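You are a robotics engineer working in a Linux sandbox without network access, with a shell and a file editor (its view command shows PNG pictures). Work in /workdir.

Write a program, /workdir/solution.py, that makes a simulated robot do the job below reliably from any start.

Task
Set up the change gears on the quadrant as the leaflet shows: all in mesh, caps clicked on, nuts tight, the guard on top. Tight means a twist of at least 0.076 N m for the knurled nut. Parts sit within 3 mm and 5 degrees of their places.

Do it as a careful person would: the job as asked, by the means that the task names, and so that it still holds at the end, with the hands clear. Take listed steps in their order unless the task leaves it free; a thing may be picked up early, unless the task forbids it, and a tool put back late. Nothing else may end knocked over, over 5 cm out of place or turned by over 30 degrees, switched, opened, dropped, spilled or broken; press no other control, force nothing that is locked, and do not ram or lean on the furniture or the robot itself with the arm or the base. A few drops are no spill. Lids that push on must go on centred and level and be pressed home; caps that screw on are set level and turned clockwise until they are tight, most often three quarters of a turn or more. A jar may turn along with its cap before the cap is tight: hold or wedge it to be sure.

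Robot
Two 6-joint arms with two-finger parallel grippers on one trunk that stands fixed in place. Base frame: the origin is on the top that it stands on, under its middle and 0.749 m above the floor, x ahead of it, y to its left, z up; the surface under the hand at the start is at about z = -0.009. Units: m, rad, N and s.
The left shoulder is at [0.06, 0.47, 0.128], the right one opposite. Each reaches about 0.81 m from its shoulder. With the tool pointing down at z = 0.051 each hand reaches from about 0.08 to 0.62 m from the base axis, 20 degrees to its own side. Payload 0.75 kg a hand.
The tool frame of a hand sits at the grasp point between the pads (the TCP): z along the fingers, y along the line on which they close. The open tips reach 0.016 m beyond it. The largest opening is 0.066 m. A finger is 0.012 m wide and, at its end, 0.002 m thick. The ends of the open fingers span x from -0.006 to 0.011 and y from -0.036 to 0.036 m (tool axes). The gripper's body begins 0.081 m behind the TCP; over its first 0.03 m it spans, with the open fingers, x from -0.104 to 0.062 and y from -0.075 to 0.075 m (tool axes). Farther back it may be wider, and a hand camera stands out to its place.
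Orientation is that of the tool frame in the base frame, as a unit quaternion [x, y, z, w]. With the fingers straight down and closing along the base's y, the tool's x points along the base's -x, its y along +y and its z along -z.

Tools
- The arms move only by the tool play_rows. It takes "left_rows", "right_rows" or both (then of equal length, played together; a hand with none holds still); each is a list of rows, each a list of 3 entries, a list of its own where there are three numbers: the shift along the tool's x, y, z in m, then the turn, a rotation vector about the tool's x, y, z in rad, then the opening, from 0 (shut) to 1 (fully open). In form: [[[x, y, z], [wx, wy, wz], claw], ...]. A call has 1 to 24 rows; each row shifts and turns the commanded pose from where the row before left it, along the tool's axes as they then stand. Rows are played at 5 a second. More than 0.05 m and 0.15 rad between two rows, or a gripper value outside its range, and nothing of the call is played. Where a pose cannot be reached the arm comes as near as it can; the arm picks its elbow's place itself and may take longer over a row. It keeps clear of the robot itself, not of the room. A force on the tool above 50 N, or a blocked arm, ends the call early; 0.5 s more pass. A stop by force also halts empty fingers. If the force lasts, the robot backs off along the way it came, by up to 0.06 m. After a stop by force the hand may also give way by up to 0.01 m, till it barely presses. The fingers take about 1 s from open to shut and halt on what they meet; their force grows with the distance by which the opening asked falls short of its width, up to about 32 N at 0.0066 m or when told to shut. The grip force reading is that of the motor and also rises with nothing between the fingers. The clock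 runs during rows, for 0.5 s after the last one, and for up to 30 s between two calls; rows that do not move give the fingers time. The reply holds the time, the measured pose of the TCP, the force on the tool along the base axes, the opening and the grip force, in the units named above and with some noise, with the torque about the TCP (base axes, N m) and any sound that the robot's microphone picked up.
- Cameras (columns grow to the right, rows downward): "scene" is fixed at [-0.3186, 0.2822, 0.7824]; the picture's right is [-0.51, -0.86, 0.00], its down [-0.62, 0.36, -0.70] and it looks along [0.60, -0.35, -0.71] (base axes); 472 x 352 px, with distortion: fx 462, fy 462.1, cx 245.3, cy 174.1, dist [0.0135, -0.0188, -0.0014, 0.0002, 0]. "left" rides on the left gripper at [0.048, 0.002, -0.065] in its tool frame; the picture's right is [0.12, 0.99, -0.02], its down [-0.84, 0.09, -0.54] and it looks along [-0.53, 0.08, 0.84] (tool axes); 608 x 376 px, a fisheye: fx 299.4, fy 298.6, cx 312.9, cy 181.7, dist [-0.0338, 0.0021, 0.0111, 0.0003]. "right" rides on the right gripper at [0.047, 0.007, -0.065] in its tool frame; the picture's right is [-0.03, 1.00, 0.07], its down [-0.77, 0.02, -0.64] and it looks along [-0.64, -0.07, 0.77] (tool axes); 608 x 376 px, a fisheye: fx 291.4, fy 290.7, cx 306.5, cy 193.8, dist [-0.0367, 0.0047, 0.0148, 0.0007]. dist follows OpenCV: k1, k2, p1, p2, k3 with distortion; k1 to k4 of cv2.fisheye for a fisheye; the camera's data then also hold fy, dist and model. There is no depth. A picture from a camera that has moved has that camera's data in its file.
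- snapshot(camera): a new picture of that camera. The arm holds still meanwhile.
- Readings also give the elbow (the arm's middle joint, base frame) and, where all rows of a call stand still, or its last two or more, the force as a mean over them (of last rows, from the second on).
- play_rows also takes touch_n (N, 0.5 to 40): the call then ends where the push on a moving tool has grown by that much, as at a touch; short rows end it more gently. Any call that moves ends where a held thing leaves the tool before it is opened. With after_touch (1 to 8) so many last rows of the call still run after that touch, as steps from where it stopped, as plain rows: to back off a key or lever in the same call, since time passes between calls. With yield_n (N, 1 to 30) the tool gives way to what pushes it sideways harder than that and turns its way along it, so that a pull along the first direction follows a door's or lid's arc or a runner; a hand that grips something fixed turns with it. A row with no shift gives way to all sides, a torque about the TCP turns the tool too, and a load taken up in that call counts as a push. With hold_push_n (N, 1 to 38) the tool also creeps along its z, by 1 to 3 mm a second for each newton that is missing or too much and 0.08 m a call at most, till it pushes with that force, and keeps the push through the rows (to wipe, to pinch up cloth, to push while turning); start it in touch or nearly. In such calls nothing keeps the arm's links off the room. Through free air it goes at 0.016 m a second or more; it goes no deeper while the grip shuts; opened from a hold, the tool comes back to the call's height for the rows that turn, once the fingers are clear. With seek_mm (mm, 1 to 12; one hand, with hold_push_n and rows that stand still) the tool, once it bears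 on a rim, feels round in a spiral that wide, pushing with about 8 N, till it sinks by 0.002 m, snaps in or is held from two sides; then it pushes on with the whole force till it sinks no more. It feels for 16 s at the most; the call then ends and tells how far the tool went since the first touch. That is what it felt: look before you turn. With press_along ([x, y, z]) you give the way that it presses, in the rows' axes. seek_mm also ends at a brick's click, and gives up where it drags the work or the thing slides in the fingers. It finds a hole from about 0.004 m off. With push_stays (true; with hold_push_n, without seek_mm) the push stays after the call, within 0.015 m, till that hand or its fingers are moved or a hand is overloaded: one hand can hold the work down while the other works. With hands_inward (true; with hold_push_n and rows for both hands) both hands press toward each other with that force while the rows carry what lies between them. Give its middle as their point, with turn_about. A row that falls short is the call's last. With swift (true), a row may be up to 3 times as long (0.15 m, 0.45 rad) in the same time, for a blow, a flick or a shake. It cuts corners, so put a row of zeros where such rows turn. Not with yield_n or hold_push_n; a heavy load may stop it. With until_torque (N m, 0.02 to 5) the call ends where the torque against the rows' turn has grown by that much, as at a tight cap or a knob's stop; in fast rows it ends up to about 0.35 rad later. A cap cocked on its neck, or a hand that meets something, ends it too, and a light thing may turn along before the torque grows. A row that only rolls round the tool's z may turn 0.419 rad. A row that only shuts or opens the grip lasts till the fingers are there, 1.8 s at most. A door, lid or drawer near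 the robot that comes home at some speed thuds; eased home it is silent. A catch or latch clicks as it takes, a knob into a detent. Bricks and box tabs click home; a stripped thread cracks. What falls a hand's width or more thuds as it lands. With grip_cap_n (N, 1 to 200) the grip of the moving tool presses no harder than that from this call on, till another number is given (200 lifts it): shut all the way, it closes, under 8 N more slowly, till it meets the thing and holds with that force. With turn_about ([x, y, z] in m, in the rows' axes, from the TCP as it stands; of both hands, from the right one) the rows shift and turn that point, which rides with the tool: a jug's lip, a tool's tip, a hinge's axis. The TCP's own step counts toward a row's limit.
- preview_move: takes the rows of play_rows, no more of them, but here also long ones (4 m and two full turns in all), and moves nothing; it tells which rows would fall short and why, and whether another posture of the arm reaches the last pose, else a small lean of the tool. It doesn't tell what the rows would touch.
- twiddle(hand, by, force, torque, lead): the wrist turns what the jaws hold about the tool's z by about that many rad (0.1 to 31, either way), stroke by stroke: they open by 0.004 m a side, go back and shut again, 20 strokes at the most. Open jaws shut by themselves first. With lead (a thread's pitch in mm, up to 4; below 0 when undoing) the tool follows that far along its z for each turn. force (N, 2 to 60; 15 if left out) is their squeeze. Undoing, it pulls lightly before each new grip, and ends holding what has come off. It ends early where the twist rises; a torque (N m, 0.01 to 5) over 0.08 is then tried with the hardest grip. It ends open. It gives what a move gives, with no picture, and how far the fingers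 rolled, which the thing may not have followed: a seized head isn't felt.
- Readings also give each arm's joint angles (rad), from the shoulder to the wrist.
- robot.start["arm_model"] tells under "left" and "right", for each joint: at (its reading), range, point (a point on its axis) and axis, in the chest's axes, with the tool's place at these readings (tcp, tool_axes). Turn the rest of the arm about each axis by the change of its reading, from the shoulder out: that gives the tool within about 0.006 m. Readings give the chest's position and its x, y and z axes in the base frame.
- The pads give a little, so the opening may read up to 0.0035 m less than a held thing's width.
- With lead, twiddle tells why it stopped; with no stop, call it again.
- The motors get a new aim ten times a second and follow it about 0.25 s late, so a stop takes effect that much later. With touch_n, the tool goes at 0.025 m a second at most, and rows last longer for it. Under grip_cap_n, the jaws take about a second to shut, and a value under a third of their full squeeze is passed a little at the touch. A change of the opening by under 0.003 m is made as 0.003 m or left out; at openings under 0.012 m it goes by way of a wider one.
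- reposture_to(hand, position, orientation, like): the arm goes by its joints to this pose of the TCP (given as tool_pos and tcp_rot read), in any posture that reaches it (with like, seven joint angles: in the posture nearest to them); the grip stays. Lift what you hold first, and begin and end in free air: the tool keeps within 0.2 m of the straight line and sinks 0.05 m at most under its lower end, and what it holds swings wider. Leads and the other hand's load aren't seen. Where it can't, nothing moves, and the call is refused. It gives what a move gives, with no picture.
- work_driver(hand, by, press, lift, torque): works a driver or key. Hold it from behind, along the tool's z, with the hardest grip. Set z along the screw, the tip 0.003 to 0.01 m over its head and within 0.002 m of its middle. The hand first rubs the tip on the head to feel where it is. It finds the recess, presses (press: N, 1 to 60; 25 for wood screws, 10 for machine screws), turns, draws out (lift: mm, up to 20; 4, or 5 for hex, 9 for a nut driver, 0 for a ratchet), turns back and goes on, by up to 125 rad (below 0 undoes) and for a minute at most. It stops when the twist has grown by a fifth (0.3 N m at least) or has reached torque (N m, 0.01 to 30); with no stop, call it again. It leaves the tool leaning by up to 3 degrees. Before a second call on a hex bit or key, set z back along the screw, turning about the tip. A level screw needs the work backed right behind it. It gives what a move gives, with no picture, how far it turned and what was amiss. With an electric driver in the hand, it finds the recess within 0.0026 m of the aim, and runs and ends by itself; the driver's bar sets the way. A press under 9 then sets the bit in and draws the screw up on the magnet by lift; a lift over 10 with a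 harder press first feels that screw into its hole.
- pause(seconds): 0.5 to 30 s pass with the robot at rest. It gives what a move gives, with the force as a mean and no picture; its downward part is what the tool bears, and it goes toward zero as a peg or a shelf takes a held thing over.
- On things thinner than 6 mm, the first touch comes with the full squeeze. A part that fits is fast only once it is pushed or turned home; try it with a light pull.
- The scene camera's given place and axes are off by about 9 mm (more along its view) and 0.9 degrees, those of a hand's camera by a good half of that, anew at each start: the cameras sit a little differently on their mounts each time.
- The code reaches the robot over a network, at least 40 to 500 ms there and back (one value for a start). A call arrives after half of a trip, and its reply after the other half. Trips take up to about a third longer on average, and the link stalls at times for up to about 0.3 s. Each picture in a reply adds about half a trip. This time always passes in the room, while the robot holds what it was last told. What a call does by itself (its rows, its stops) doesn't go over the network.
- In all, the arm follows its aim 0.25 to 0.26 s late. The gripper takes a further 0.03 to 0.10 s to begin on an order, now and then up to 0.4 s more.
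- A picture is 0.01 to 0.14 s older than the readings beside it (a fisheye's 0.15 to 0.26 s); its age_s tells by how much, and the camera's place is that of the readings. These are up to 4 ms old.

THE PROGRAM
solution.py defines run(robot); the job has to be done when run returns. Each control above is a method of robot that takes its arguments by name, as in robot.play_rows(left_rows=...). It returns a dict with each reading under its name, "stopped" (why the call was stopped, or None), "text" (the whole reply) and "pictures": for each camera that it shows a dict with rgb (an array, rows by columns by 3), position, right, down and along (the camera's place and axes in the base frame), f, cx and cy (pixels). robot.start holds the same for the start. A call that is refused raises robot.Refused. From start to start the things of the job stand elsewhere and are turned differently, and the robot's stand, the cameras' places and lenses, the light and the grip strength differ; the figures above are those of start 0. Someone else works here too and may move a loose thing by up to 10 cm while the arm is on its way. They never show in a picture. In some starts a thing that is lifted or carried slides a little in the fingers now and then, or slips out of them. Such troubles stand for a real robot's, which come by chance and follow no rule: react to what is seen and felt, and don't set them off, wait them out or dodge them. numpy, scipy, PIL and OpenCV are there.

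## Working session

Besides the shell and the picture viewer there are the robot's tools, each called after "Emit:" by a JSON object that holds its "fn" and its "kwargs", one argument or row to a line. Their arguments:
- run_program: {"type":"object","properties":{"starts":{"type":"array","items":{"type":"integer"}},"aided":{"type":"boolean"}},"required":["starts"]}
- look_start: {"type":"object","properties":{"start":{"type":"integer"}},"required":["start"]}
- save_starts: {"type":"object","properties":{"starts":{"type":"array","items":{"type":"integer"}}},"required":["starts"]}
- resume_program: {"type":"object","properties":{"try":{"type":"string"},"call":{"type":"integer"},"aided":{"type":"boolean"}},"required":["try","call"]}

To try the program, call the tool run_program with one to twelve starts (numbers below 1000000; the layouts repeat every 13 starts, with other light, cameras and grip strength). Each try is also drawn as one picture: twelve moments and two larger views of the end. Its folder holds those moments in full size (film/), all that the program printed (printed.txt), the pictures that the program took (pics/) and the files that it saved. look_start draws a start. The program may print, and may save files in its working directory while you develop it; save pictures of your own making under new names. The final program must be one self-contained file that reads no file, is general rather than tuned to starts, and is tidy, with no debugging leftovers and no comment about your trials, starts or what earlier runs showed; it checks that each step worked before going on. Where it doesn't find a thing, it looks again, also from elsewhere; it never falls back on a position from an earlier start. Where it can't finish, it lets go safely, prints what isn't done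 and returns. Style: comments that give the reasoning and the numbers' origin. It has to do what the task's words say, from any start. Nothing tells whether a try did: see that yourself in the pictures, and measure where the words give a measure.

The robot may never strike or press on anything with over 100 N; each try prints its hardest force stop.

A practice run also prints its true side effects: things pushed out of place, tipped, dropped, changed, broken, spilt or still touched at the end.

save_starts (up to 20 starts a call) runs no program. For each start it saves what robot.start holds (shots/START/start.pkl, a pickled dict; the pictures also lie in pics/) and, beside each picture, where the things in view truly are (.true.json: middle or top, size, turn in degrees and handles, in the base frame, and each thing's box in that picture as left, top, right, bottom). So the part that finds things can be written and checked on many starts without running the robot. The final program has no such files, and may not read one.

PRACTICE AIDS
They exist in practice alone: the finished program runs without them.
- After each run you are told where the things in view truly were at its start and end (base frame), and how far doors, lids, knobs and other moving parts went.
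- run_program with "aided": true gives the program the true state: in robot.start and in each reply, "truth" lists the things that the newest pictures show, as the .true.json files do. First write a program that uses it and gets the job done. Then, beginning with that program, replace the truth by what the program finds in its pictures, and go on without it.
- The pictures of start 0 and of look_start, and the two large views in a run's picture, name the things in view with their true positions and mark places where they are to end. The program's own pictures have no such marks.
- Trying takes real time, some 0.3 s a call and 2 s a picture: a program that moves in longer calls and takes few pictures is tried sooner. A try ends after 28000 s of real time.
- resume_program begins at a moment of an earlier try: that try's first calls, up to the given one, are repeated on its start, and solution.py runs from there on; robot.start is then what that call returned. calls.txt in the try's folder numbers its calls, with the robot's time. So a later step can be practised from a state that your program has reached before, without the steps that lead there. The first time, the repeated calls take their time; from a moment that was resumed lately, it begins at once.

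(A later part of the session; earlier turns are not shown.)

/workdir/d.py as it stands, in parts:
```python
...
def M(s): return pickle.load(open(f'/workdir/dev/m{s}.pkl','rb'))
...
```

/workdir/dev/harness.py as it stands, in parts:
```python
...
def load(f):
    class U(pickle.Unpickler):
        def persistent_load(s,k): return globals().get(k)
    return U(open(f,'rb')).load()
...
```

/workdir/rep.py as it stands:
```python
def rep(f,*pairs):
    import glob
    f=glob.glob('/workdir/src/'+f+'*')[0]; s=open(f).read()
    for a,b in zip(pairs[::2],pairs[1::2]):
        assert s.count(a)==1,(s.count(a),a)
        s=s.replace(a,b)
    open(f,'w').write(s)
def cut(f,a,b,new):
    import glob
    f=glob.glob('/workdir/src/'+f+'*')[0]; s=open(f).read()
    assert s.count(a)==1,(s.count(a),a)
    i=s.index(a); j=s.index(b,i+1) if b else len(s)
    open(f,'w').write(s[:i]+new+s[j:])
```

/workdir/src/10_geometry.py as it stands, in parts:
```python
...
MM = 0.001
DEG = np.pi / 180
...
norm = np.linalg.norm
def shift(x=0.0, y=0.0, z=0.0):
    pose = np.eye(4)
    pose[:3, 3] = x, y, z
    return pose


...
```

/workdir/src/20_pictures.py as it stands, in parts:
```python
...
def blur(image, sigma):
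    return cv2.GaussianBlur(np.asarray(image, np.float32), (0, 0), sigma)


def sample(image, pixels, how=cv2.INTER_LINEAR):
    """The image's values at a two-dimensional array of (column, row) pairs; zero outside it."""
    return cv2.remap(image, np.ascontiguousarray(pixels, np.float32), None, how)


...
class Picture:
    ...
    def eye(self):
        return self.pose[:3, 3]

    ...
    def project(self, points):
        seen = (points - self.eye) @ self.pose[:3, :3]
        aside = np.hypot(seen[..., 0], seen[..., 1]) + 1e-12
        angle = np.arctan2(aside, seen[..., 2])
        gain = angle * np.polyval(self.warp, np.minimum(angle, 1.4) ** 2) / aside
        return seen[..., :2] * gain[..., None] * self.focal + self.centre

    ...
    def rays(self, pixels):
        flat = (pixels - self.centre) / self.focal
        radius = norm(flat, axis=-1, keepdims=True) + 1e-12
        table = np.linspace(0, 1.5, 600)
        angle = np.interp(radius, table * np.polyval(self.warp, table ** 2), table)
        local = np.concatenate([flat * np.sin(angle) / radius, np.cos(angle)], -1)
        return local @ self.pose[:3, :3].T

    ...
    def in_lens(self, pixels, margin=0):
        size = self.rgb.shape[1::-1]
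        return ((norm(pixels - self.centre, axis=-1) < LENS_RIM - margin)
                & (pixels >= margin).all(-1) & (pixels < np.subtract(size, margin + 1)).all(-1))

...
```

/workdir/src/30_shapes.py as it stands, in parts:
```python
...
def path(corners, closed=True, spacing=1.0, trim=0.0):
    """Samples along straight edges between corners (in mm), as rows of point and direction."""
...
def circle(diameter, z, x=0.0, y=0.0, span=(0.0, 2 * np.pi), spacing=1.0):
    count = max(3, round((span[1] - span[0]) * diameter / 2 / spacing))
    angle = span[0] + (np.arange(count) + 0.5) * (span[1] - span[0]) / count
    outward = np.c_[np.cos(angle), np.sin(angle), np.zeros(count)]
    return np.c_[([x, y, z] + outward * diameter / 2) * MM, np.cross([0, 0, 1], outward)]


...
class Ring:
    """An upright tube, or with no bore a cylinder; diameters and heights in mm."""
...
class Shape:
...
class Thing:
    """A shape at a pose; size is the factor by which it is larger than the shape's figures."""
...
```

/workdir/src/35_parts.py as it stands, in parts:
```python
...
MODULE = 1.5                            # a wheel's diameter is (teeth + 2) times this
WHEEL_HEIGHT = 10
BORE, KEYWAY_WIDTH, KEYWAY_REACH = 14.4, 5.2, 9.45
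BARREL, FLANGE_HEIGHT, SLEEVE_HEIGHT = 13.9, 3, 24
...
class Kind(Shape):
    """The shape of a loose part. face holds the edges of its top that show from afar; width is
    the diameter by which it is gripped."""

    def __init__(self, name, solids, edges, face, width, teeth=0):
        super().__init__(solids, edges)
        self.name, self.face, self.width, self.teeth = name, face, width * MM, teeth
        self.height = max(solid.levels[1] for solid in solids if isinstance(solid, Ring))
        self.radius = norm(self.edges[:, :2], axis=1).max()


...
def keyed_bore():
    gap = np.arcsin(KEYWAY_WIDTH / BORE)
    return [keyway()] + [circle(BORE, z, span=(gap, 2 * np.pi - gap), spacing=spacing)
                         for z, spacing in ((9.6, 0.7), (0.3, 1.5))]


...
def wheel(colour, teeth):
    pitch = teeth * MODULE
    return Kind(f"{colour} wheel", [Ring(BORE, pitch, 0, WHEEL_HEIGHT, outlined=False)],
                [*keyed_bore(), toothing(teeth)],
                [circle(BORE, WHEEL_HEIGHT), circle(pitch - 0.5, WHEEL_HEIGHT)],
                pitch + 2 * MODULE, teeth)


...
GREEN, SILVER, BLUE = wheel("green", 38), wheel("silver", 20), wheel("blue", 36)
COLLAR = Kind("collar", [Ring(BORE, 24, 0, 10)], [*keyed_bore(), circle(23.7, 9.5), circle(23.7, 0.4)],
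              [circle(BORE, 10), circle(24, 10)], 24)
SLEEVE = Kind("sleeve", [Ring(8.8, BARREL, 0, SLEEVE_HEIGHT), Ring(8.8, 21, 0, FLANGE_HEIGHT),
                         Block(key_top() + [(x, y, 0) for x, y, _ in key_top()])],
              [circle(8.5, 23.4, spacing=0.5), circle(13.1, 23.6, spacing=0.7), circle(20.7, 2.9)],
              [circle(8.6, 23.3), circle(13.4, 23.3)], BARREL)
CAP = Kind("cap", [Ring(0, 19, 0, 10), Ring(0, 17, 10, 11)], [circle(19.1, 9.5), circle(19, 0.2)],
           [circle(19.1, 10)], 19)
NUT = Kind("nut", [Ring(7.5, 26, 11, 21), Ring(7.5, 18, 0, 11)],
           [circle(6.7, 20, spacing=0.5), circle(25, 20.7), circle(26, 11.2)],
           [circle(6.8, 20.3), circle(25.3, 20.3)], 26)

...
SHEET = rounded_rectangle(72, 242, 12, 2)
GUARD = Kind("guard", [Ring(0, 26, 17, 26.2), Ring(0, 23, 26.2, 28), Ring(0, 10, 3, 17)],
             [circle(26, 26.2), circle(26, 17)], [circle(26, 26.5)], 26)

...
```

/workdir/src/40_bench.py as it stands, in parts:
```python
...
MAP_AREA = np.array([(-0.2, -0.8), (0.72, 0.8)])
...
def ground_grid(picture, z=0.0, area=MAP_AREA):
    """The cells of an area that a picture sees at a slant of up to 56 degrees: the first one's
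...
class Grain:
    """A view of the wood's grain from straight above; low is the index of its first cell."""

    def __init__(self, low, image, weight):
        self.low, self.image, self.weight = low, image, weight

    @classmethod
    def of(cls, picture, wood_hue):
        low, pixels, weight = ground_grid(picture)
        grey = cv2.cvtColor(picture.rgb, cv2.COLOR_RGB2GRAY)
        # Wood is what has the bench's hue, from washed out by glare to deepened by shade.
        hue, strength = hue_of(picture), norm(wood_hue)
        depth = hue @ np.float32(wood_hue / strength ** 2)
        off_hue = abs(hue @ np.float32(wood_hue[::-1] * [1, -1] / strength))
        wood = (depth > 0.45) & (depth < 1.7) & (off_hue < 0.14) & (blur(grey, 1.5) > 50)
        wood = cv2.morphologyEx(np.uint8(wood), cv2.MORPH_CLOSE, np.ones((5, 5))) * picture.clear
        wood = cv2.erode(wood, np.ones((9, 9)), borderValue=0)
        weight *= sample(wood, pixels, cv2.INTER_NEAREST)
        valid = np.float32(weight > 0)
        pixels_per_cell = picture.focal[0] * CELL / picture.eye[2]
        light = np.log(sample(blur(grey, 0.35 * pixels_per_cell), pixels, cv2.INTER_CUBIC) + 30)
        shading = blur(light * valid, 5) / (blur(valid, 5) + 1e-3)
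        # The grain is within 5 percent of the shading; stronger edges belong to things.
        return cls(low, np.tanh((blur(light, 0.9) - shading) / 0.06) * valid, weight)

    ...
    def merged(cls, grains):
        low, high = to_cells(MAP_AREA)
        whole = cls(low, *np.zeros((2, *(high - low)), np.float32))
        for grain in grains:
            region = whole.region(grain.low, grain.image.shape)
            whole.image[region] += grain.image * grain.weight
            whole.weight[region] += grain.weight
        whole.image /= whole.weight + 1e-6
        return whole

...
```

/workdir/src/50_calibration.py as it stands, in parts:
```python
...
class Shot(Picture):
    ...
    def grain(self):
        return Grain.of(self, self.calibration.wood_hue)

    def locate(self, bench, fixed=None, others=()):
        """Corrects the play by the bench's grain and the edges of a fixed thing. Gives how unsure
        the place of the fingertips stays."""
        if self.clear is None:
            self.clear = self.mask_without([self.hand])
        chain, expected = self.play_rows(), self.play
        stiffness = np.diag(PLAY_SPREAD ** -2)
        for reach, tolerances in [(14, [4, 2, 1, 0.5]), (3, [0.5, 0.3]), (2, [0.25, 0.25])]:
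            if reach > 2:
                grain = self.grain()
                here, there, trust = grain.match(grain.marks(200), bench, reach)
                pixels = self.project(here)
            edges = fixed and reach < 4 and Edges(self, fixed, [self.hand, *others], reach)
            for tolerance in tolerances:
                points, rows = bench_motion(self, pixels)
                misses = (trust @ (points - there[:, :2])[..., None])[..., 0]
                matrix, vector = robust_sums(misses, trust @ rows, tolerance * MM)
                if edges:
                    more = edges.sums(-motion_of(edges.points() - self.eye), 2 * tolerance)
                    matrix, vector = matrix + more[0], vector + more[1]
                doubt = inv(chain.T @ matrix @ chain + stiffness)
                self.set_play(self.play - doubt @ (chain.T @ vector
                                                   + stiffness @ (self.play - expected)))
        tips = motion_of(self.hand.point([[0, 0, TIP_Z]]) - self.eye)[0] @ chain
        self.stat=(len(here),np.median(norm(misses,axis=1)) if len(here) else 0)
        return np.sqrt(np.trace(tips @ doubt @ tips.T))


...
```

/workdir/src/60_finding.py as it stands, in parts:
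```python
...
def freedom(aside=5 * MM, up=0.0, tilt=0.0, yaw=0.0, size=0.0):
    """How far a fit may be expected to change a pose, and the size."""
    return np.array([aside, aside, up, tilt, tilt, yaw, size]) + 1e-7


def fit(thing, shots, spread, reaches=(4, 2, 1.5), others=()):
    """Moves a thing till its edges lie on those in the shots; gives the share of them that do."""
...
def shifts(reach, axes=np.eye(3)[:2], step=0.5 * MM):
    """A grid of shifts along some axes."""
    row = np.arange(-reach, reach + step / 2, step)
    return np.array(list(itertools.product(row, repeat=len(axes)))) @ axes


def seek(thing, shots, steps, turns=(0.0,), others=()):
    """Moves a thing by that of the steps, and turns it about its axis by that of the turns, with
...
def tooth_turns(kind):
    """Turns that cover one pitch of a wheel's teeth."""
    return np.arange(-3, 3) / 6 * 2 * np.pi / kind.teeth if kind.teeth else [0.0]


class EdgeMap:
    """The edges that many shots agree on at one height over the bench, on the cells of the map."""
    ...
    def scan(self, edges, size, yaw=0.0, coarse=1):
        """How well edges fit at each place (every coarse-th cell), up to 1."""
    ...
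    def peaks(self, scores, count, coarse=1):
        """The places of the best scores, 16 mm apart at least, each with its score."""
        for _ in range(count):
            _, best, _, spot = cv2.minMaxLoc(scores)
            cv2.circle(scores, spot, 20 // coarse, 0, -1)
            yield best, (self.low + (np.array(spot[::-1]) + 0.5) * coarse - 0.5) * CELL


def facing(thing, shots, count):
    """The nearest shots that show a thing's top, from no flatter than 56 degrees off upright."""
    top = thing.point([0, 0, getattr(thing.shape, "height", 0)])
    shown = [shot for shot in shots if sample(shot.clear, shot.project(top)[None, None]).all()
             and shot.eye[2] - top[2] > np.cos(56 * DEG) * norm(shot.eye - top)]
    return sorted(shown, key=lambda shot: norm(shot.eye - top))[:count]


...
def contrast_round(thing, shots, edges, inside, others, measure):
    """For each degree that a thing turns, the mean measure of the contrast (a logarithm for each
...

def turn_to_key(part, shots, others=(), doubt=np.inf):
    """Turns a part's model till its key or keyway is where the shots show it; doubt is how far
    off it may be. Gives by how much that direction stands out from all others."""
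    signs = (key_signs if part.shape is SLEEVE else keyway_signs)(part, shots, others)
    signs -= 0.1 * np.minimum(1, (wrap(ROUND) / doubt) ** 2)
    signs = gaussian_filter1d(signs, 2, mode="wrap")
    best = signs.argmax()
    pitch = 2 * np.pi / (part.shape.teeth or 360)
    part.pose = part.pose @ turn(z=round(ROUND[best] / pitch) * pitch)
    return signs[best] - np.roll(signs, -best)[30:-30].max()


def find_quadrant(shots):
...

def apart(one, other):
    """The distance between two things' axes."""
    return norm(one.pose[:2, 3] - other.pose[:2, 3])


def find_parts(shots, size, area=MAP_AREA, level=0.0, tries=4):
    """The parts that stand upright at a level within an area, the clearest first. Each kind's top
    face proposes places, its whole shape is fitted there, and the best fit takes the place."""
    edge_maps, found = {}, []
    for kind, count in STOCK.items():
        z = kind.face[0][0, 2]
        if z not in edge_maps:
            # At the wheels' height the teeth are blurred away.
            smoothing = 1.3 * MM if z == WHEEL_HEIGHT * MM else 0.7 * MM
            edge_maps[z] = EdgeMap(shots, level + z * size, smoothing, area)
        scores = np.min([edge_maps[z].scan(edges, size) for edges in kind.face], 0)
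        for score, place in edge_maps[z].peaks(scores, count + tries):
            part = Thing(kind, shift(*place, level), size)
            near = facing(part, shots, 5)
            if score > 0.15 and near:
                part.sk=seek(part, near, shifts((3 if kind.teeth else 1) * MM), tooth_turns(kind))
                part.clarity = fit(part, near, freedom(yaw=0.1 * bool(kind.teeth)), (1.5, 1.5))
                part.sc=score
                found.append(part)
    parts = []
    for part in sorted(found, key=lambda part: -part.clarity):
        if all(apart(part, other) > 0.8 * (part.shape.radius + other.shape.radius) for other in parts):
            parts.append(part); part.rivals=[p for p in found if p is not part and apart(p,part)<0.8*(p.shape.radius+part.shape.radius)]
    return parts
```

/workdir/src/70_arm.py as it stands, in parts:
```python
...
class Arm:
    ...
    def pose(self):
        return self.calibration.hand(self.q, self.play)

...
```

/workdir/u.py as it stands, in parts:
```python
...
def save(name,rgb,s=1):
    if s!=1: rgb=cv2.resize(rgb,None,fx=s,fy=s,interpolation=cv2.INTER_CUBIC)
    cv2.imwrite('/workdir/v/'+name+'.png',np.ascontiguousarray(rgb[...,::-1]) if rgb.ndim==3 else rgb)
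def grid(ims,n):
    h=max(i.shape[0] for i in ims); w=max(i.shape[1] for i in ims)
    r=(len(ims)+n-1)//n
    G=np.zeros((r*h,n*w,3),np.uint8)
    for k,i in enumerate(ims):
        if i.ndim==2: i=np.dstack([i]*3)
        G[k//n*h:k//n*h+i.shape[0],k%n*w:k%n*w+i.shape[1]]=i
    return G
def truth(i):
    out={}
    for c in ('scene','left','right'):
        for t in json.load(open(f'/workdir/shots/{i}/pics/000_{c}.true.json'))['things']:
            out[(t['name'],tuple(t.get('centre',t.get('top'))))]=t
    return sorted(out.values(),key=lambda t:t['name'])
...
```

View /workdir/v/a.png

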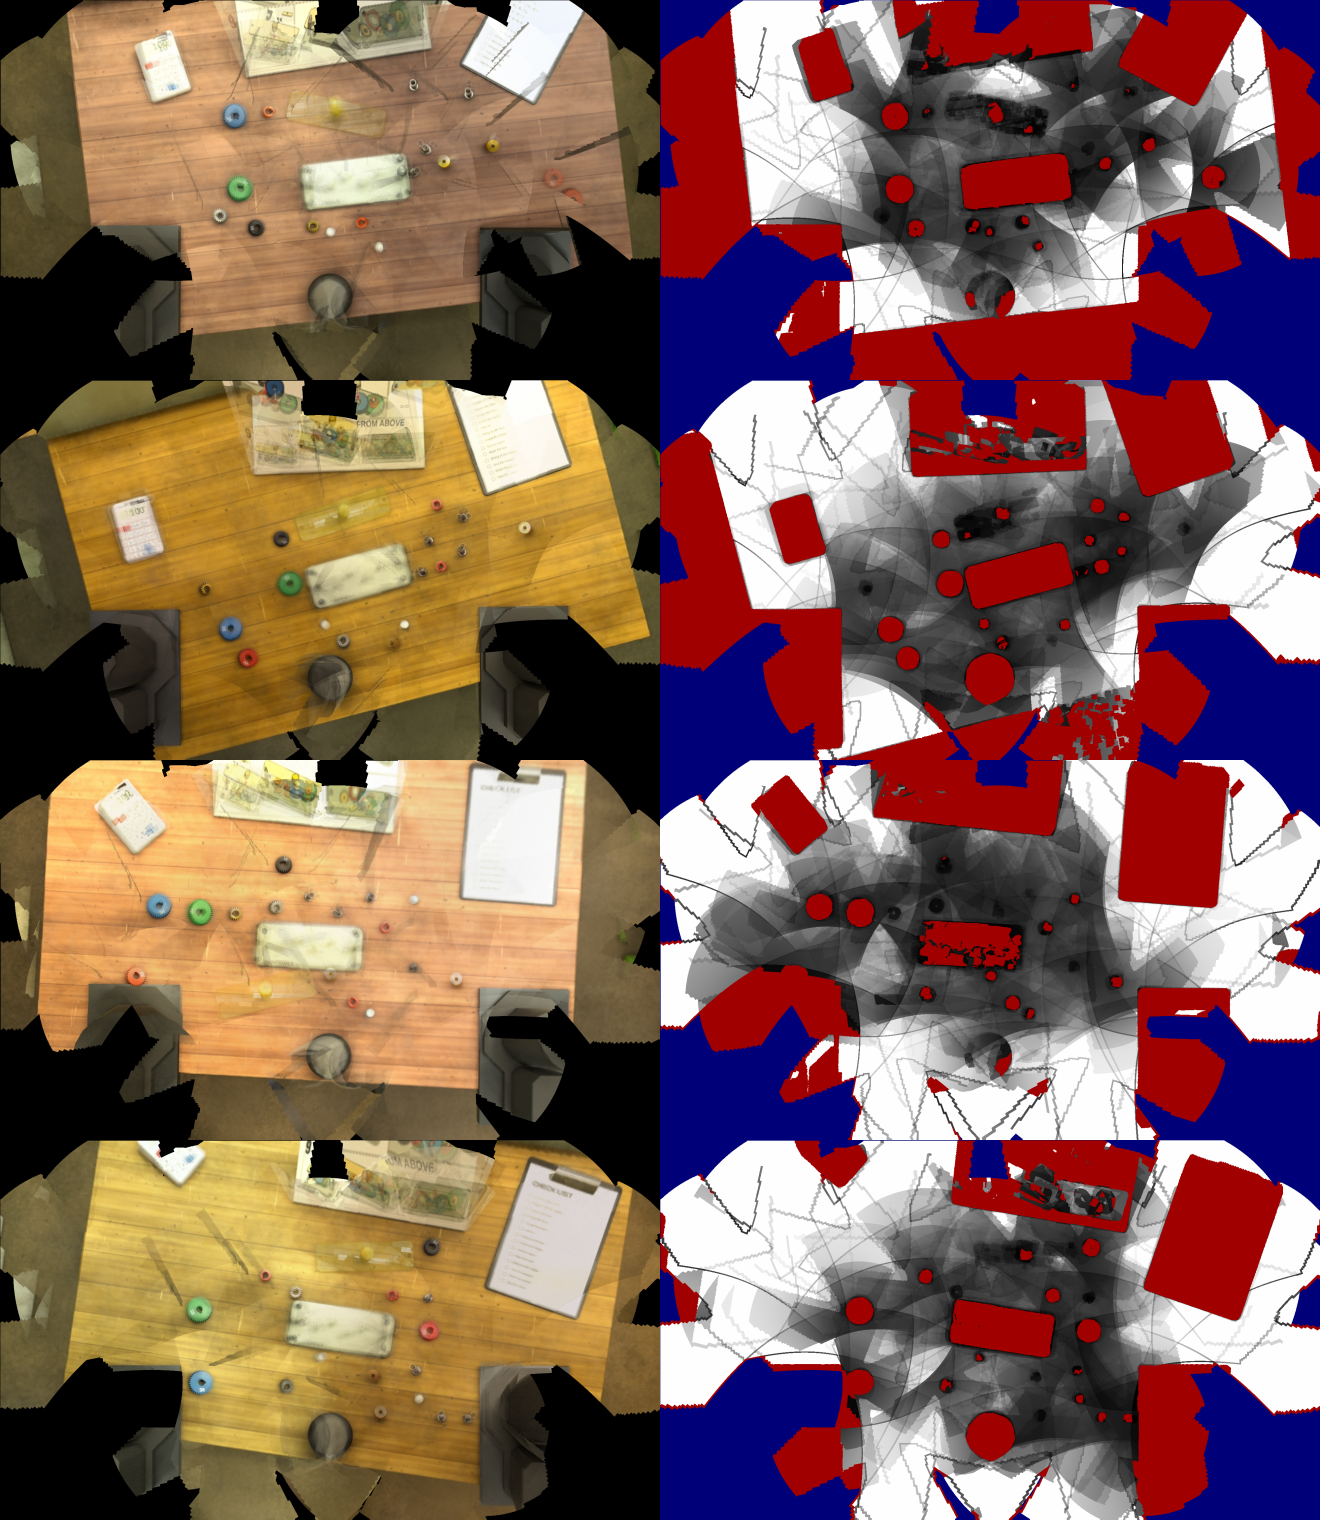

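```bash
cd /workdir && cat > /tmp/a.py <<'E'
exec(open('d.py').read())
sift=cv2.SIFT_create()
for s in (0,1,5,9):
    cal,S,G=M(s)
    V=[x for x in S if x.eye[0]>.2 and x.in_lens(x.project(np.array([.6,-.03,.05])),10)]
    K=[sift.detectAndCompute(cv2.cvtColor(x.rgb,7),x.clear) for x in V]; P=[]
    for i,j in itertools.combinations(range(len(V)),2):
        for m,n in cv2.BFMatcher().knnMatch(K[i][1],K[j][1],k=2):
            if m.distance<.7*n.distance:
                a=V[i].rays(np.array(K[i][0][m.queryIdx].pt)); b=V[j].rays(np.array(K[j][0][m.trainIdx].pt))
                t,r,_,_=np.linalg.lstsq(np.c_[a,-b],V[j].eye-V[i].eye,rcond=None)
                if len(r) and r[0]<(.0006)**2 and t.min()>0 and a@b<.98: P.append(V[i].eye+a*t[0])
    P=np.array(P); P=P[(P[:,0]>.48)&(P[:,0]<.8)&(P[:,2]>.02)&(abs(P[:,1])<.3)]
    A=np.c_[np.ones(len(P)),P[:,1:]]; k=np.ones(len(P),bool)
    for tol in (.03,.01,.004,.002): c=np.linalg.lstsq(A[k],P[k,0],rcond=None)[0]; k=abs(A@c-P[:,0])<tol
    print(s,len(P),k.sum(),c,'lean',np.arctan(c[2]/np.hypot(1,c[1]))/DEG,P[k,2].max())
    Q=find_quadrant(S); parts=find_parts(S,Q.size); g=[p for p in parts if p.shape is GUARD][0]
    sheet=Thing(Shape(GUARD.solids,[SHEET]),g.pose,Q.size); near=facing(g,S,8)
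    sig=contrast_round(sheet,near,SHEET,SHEET[:,:3]*[0,0,1],[],lambda c:np.tanh(c[...,2]/.1))
    sig2=contrast_round(sheet,near,SHEET,SHEET[:,:3]*[0,0,1],[],lambda c:np.tanh((c[...,2]-c[...,1])/.05))
    for q in (sig,sig2): b=q[:180].argmax(); print('  ',b,np.roll(q,3-b)[:7],np.roll(q,-b)[6:174].max(),[t.get('turn_deg',t) for t in truth(s) if 'guard' in t['name']])
E
python /tmp/a.py
```

```text
0 2180 1969 [ 0.56 -0.16  0.58] lean 29.97659246087588 0.14263278583143063Traceback (most recent call last):
  File "/tmp/a.py", line 17, in <module>
    Q=find_quadrant(S); parts=find_parts(S,Q.size); g=[p for p in parts if p.shape is GUARD][0]
                              ~~~~~~~~~~^^^^^^^^^^
  File "/workdir/src/60_finding.py", line 202, in find_parts
    near = facing(part, shots, 5)
  File "/workdir/src/60_finding.py", line 101, in facing
    shown = [shot for shot in shots if sample(shot.clear, shot.project(top)[None, None]).all()
                                       ~~~~~~^^^^^^^^^^^^^^^^^^^^^^^^^^^^^^^^^^^^^^^^^^^
  File "/workdir/src/20_pictures.py", line 16, in sample
    return cv2.remap(image, np.ascontiguousarray(pixels, np.float32), None, how)
           ~~~~~~~~~^^^^^^^^^^^^^^^^^^^^^^^^^^^^^^^^^^^^^^^^^^^^^^^^^^^^^^^^^^^^
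cv2.error: OpenCV(4.12.0) /io/opencv/modules/imgproc/src/imgwarp.cpp:694: error: (-215:Assertion failed) !ssize.empty() in function 'remapBilinear'
```

```bash
cd /workdir && sed -i 's/^def M(s): .*/def M(s):\n    c,S,G=pickle.load(open(f"\/workdir\/dev\/m{s}.pkl","rb")); return c,[x for x in S if x.clear is not None],G/' d.py && python /tmp/a.py
```

```text
0 2180 1969 [ 0.56 -0.16  0.58] lean 29.97659246087588 0.14263278583143063
   169 [0.16 0.18 0.23 0.31 0.19 0.12 0.09] 0.10257012688833202 [{'name': 'gear guard', 'centre': [0.437, -0.013, 0.005], 'size': [0.242, 0.072, 0.028], 'yaw': -101.0, 'tilt': 0, 'foot_top_z': [-0.009, 0.019], 'box': [363, 114, 505, 178]}]
   169 [0.21 0.27 0.42 0.53 0.35 0.22 0.15] 0.12351713394243026 [{'name': 'gear guard', 'centre': [0.437, -0.013, 0.005], 'size': [0.242, 0.072, 0.028], 'yaw': -101.0, 'tilt': 0, 'foot_top_z': [-0.009, 0.019], 'box': [363, 114, 505, 178]}]
1 1176 1106 [ 0.49 -0.04  0.58] lean 29.93729348909132 0.13351233881206823
   18 [0.07 0.03 0.04 0.14 0.04 0.08 0.08] 0.07140039121594823 [{'name': 'gear guard', 'centre': [0.394, -0.034, 0.009], 'size': [0.233, 0.069, 0.027], 'yaw': -72.0, 'tilt': 0, 'foot_top_z': [-0.004, 0.023], 'box': [393, 83, 523, 178]}]
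   18 [0.08 0.07 0.15 0.38 0.2  0.15 0.11] 0.09909285030827866 [{'name': 'gear guard', 'centre': [0.394, -0.034, 0.009], 'size': [0.233, 0.069, 0.027], 'yaw': -72.0, 'tilt': 0, 'foot_top_z': [-0.004, 0.023], 'box': [393, 83, 523, 178]}]
5 1645 1411 [0.55 0.1  0.58] lean 29.978520867667854 0.12689582829596058
   13 [ 0.04  0.03  0.08  0.13  0.13 -0.    0.04] 0.05272027037508328 [{'name': 'gear guard', 'centre': [0.15, 0.155, 0.008], 'size': [0.242, 0.072, 0.028], 'yaw': -75.0, 'tilt': 0, 'foot_top_z': [-0.006, 0.022], 'box': [354, -66, 528, 66]}]
   14 [0.13 0.21 0.35 0.56 0.43 0.27 0.22] 0.12427417581584138 [{'name': 'gear guard', 'centre': [0.15, 0.155, 0.008], 'size': [0.242, 0.072, 0.028], 'yaw': -75.0, 'tilt': 0, 'foot_top_z': [-0.006, 0.022], 'box': [354, -66, 528, 66]}]
9 1427 1271 [0.55 0.17 0.58] lean 29.722746826106277 0.1365014895955329
   1 [-0.02  0.01  0.07  0.18  0.08  0.02  0.04] 0.061685735961096805 [{'name': 'gear guard', 'centre': [0.431, -0.083, 0.005], 'size': [0.238, 0.071, 0.028], 'yaw': -88.0, 'tilt': 0, 'foot_top_z': [-0.009, 0.019], 'box': [370, 117, 504, 180]}]
   1 [0.04 0.08 0.21 0.43 0.35 0.19 0.13] 0.10189130531875105 [{'name': 'gear guard', 'centre': [0.431, -0.083, 0.005], 'size': [0.238, 0.071, 0.028], 'yaw': -88.0, 'tilt': 0, 'foot_top_z': [-0.009, 0.019], 'box': [370, 117, 504, 180]}]
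```

```bash
cd /workdir && cat > /tmp/r.py <<'E'
import sys; sys.path.insert(0,'/workdir')
from rep import *
rep('40','''    """A view of the wood's grain from straight above; low is the index of its first cell."""

    def __init__(self, low, image, weight):
        self.low, self.image, self.weight = low, image, weight
''','''    """A view of the wood's grain from straight above. low is the index of its first cell; seen
    tells how well each cell was seen, and weight is the same but 0 where that wasn't wood."""

    def __init__(self, low, image, weight, seen):
        self.low, self.image, self.weight, self.seen = low, image, weight, seen
''','low, pixels, weight = ground_grid(picture)\n','low, pixels, seen = ground_grid(picture)\n',
'''        weight *= sample(wood, pixels, cv2.INTER_NEAREST)
''','''        seen *= sample(picture.clear, pixels, cv2.INTER_NEAREST)
        weight = seen * sample(wood, pixels, cv2.INTER_NEAREST)
''','* valid, weight)','* valid, weight, seen)','np.zeros((2, *(high','np.zeros((3, *(high',
'''            whole.weight[region] += grain.weight
''','''            whole.weight[region] += grain.weight
            whole.seen[region] += grain.seen
''')
rep('50','        self.stat=(len(here),np.median(norm(misses,axis=1)) if len(here) else 0)\n','')
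rep('35','''    """The shape of a loose part. face holds the edges of its top that show from afar; width is
    the diameter by which it is gripped."""

    def __init__(self, name, solids, edges, face, width, teeth=0):
        super().__init__(solids, edges)
        self.name, self.face, self.width, self.teeth = name, face, width * MM, teeth
''','''    """The shape of a loose part. face holds the edges of its top that show from afar. hold is
    the diameter by which it is gripped, at what height, and how far below that the tips reach."""

    def __init__(self, name, solids, edges, face, hold, teeth=0):
        super().__init__(solids, edges)
        self.name, self.face, self.teeth = name, face, teeth
        self.width, self.waist, self.bite = np.array(hold) * MM
''','pitch + 2 * MODULE, teeth)','(pitch + 2 * MODULE, 6.3, 3.7), teeth)',
'''COLLAR = Kind("collar", [Ring(BORE, 24, 0, 10)], [*keyed_bore(), circle(23.7, 9.5), circle(23.7, 0.4)],
              [circle(BORE, 10), circle(24, 10)], 24)
SLEEVE = Kind("sleeve", [Ring(8.8, BARREL, 0, SLEEVE_HEIGHT),''','''COLLAR = Kind("collar", [Ring(BORE, 24, 0, 9.6)],
              [*keyed_bore(), circle(23.8, 9.5), circle(23.8, 0.4)],
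              [circle(BORE, 10), circle(24, 10)], (24, 6.3, 3.7))
SLEEVE = Kind("sleeve", [Ring(8.8, BARREL, 0, 23.5),''','circle(13.4, 23.3)], BARREL)','circle(13.4, 23.3)], (BARREL, 15.5, 8.5))',
'[circle(19.1, 10)], 19)','[circle(19.1, 10)], (19, 6.5, 3.7))','Ring(7.5, 26, 11, 21)','Ring(7.5, 26, 11, 20.1)','circle(25.3, 20.3)], 26)','circle(25.3, 20.3)], (26, 16, 9))',
'[circle(26, 26.5)], 26)','[circle(26, 26.5)], (26, 21.5, 9))')
rep('60','''def turn_to_key(part, shots, others=(), doubt=np.inf):
    """Turns a part's model till its key or keyway is where the shots show it; doubt is how far
    off it may be. Gives by how much that direction stands out from all others."""
    signs = (key_signs if part.shape is SLEEVE else keyway_signs)(part, shots, others)
''','''def sheet_signs(guard, shots, others):
    """The guard's sheet is clear, but it tints what lies under it yellow."""
    return contrast_round(guard, shots, SHEET, SHEET[:, :3] * [0, 0, 1], others,
                          lambda contrast: np.tanh((contrast[..., 2] - contrast[..., 1]) / 0.05))


def find_turn(part, shots, others=(), doubt=np.inf):
    """Turns a part's model till its key, keyway or sheet is where the shots show it; doubt is how
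    far off it may be. Gives by how much that direction stands out from all others."""
    if part.shape in (CAP, NUT):
        return np.inf
    signs = {SLEEVE: key_signs, GUARD: sheet_signs}.get(part.shape, keyway_signs)(part, shots, others)
''')
cut('60','def find_parts(',None,'''def find_parts(shots, stock, size, is_free, area=MAP_AREA, level=0.0):
    """The parts of a stock that stand upright at a level, on free places within an area. Each
    kind's top face proposes places, its whole shape is fitted there, and the best fits count."""
    edge_maps, found = {}, []
    for kind, count in stock.items():
        z = kind.face[0][0, 2]
        if z not in edge_maps:
            # At the wheels' height the teeth are blurred away.
            smoothing = 1.3 * MM if z == WHEEL_HEIGHT * MM else 0.7 * MM
            edge_maps[z] = EdgeMap(shots, level + z * size, smoothing, area)
        scores = np.min([edge_maps[z].scan(edges, size) for edges in kind.face], 0)
        for score, place in edge_maps[z].peaks(scores, count + 6):
            part = Thing(kind, shift(*place, level), size)
            near = facing(part, shots, 5)
            if score > 0.15 and near and is_free(place):
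                seek(part, near, shifts((3 if kind.teeth else 1) * MM), tooth_turns(kind))
                found.append((fit(part, near, freedom(yaw=0.1 * bool(kind.teeth)), (1.5, 1.5)), part))
    parts = []
    for clarity, part in sorted(found, key=lambda pair: -pair[0]):
        if (clarity > 0.33 and sum(other.shape is part.shape for other in parts) < stock[part.shape]
                and not any(overlap(part, other) for other in parts)):
            find_turn(part, facing(part, shots, 6))
            parts.append(part)
            part.clarity = clarity #DEV
    return parts
''')
rep('60','''def apart(one, other):
    """The distance between two things' axes."""
    return norm(one.pose[:2, 3] - other.pose[:2, 3])
''','''def overlap(one, other):
    return norm(one.pose[:2, 3] - other.pose[:2, 3]) < 0.8 * (one.shape.radius + other.shape.radius)
''')
E
python /tmp/r.py; cat > /tmp/a.py <<'E'
exec(open('d.py').read())
ims=[]
for s in (0,1,5,9,2):
    if s==2: S=load('runs/008_start2/ck138.pkl').shots
    else: cal,S,G=M(s)
    G=Grain.merged(x.grain() for x in S)
    wt,seen=(cv2.resize(a,None,fx=.2,fy=.2,interpolation=cv2.INTER_AREA) for a in (G.weight,G.seen))
    f=wt/(seen+1e-6)
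    m=cv2.morphologyEx(np.uint8(blur(f,1)<.55),cv2.MORPH_CLOSE,np.ones((3,3))); m=cv2.morphologyEx(m,cv2.MORPH_OPEN,cv2.getStructuringElement(cv2.MORPH_ELLIPSE,(21,21)))
    im=np.dstack([f*255]*3); im[...,0]=np.maximum(im[...,0],m*200)
    ims+=[np.uint8(im[::-1,::-1])]
save('a',grid(ims,3),1.3)
E
python /tmp/a.py
```

```text
(no output)
```

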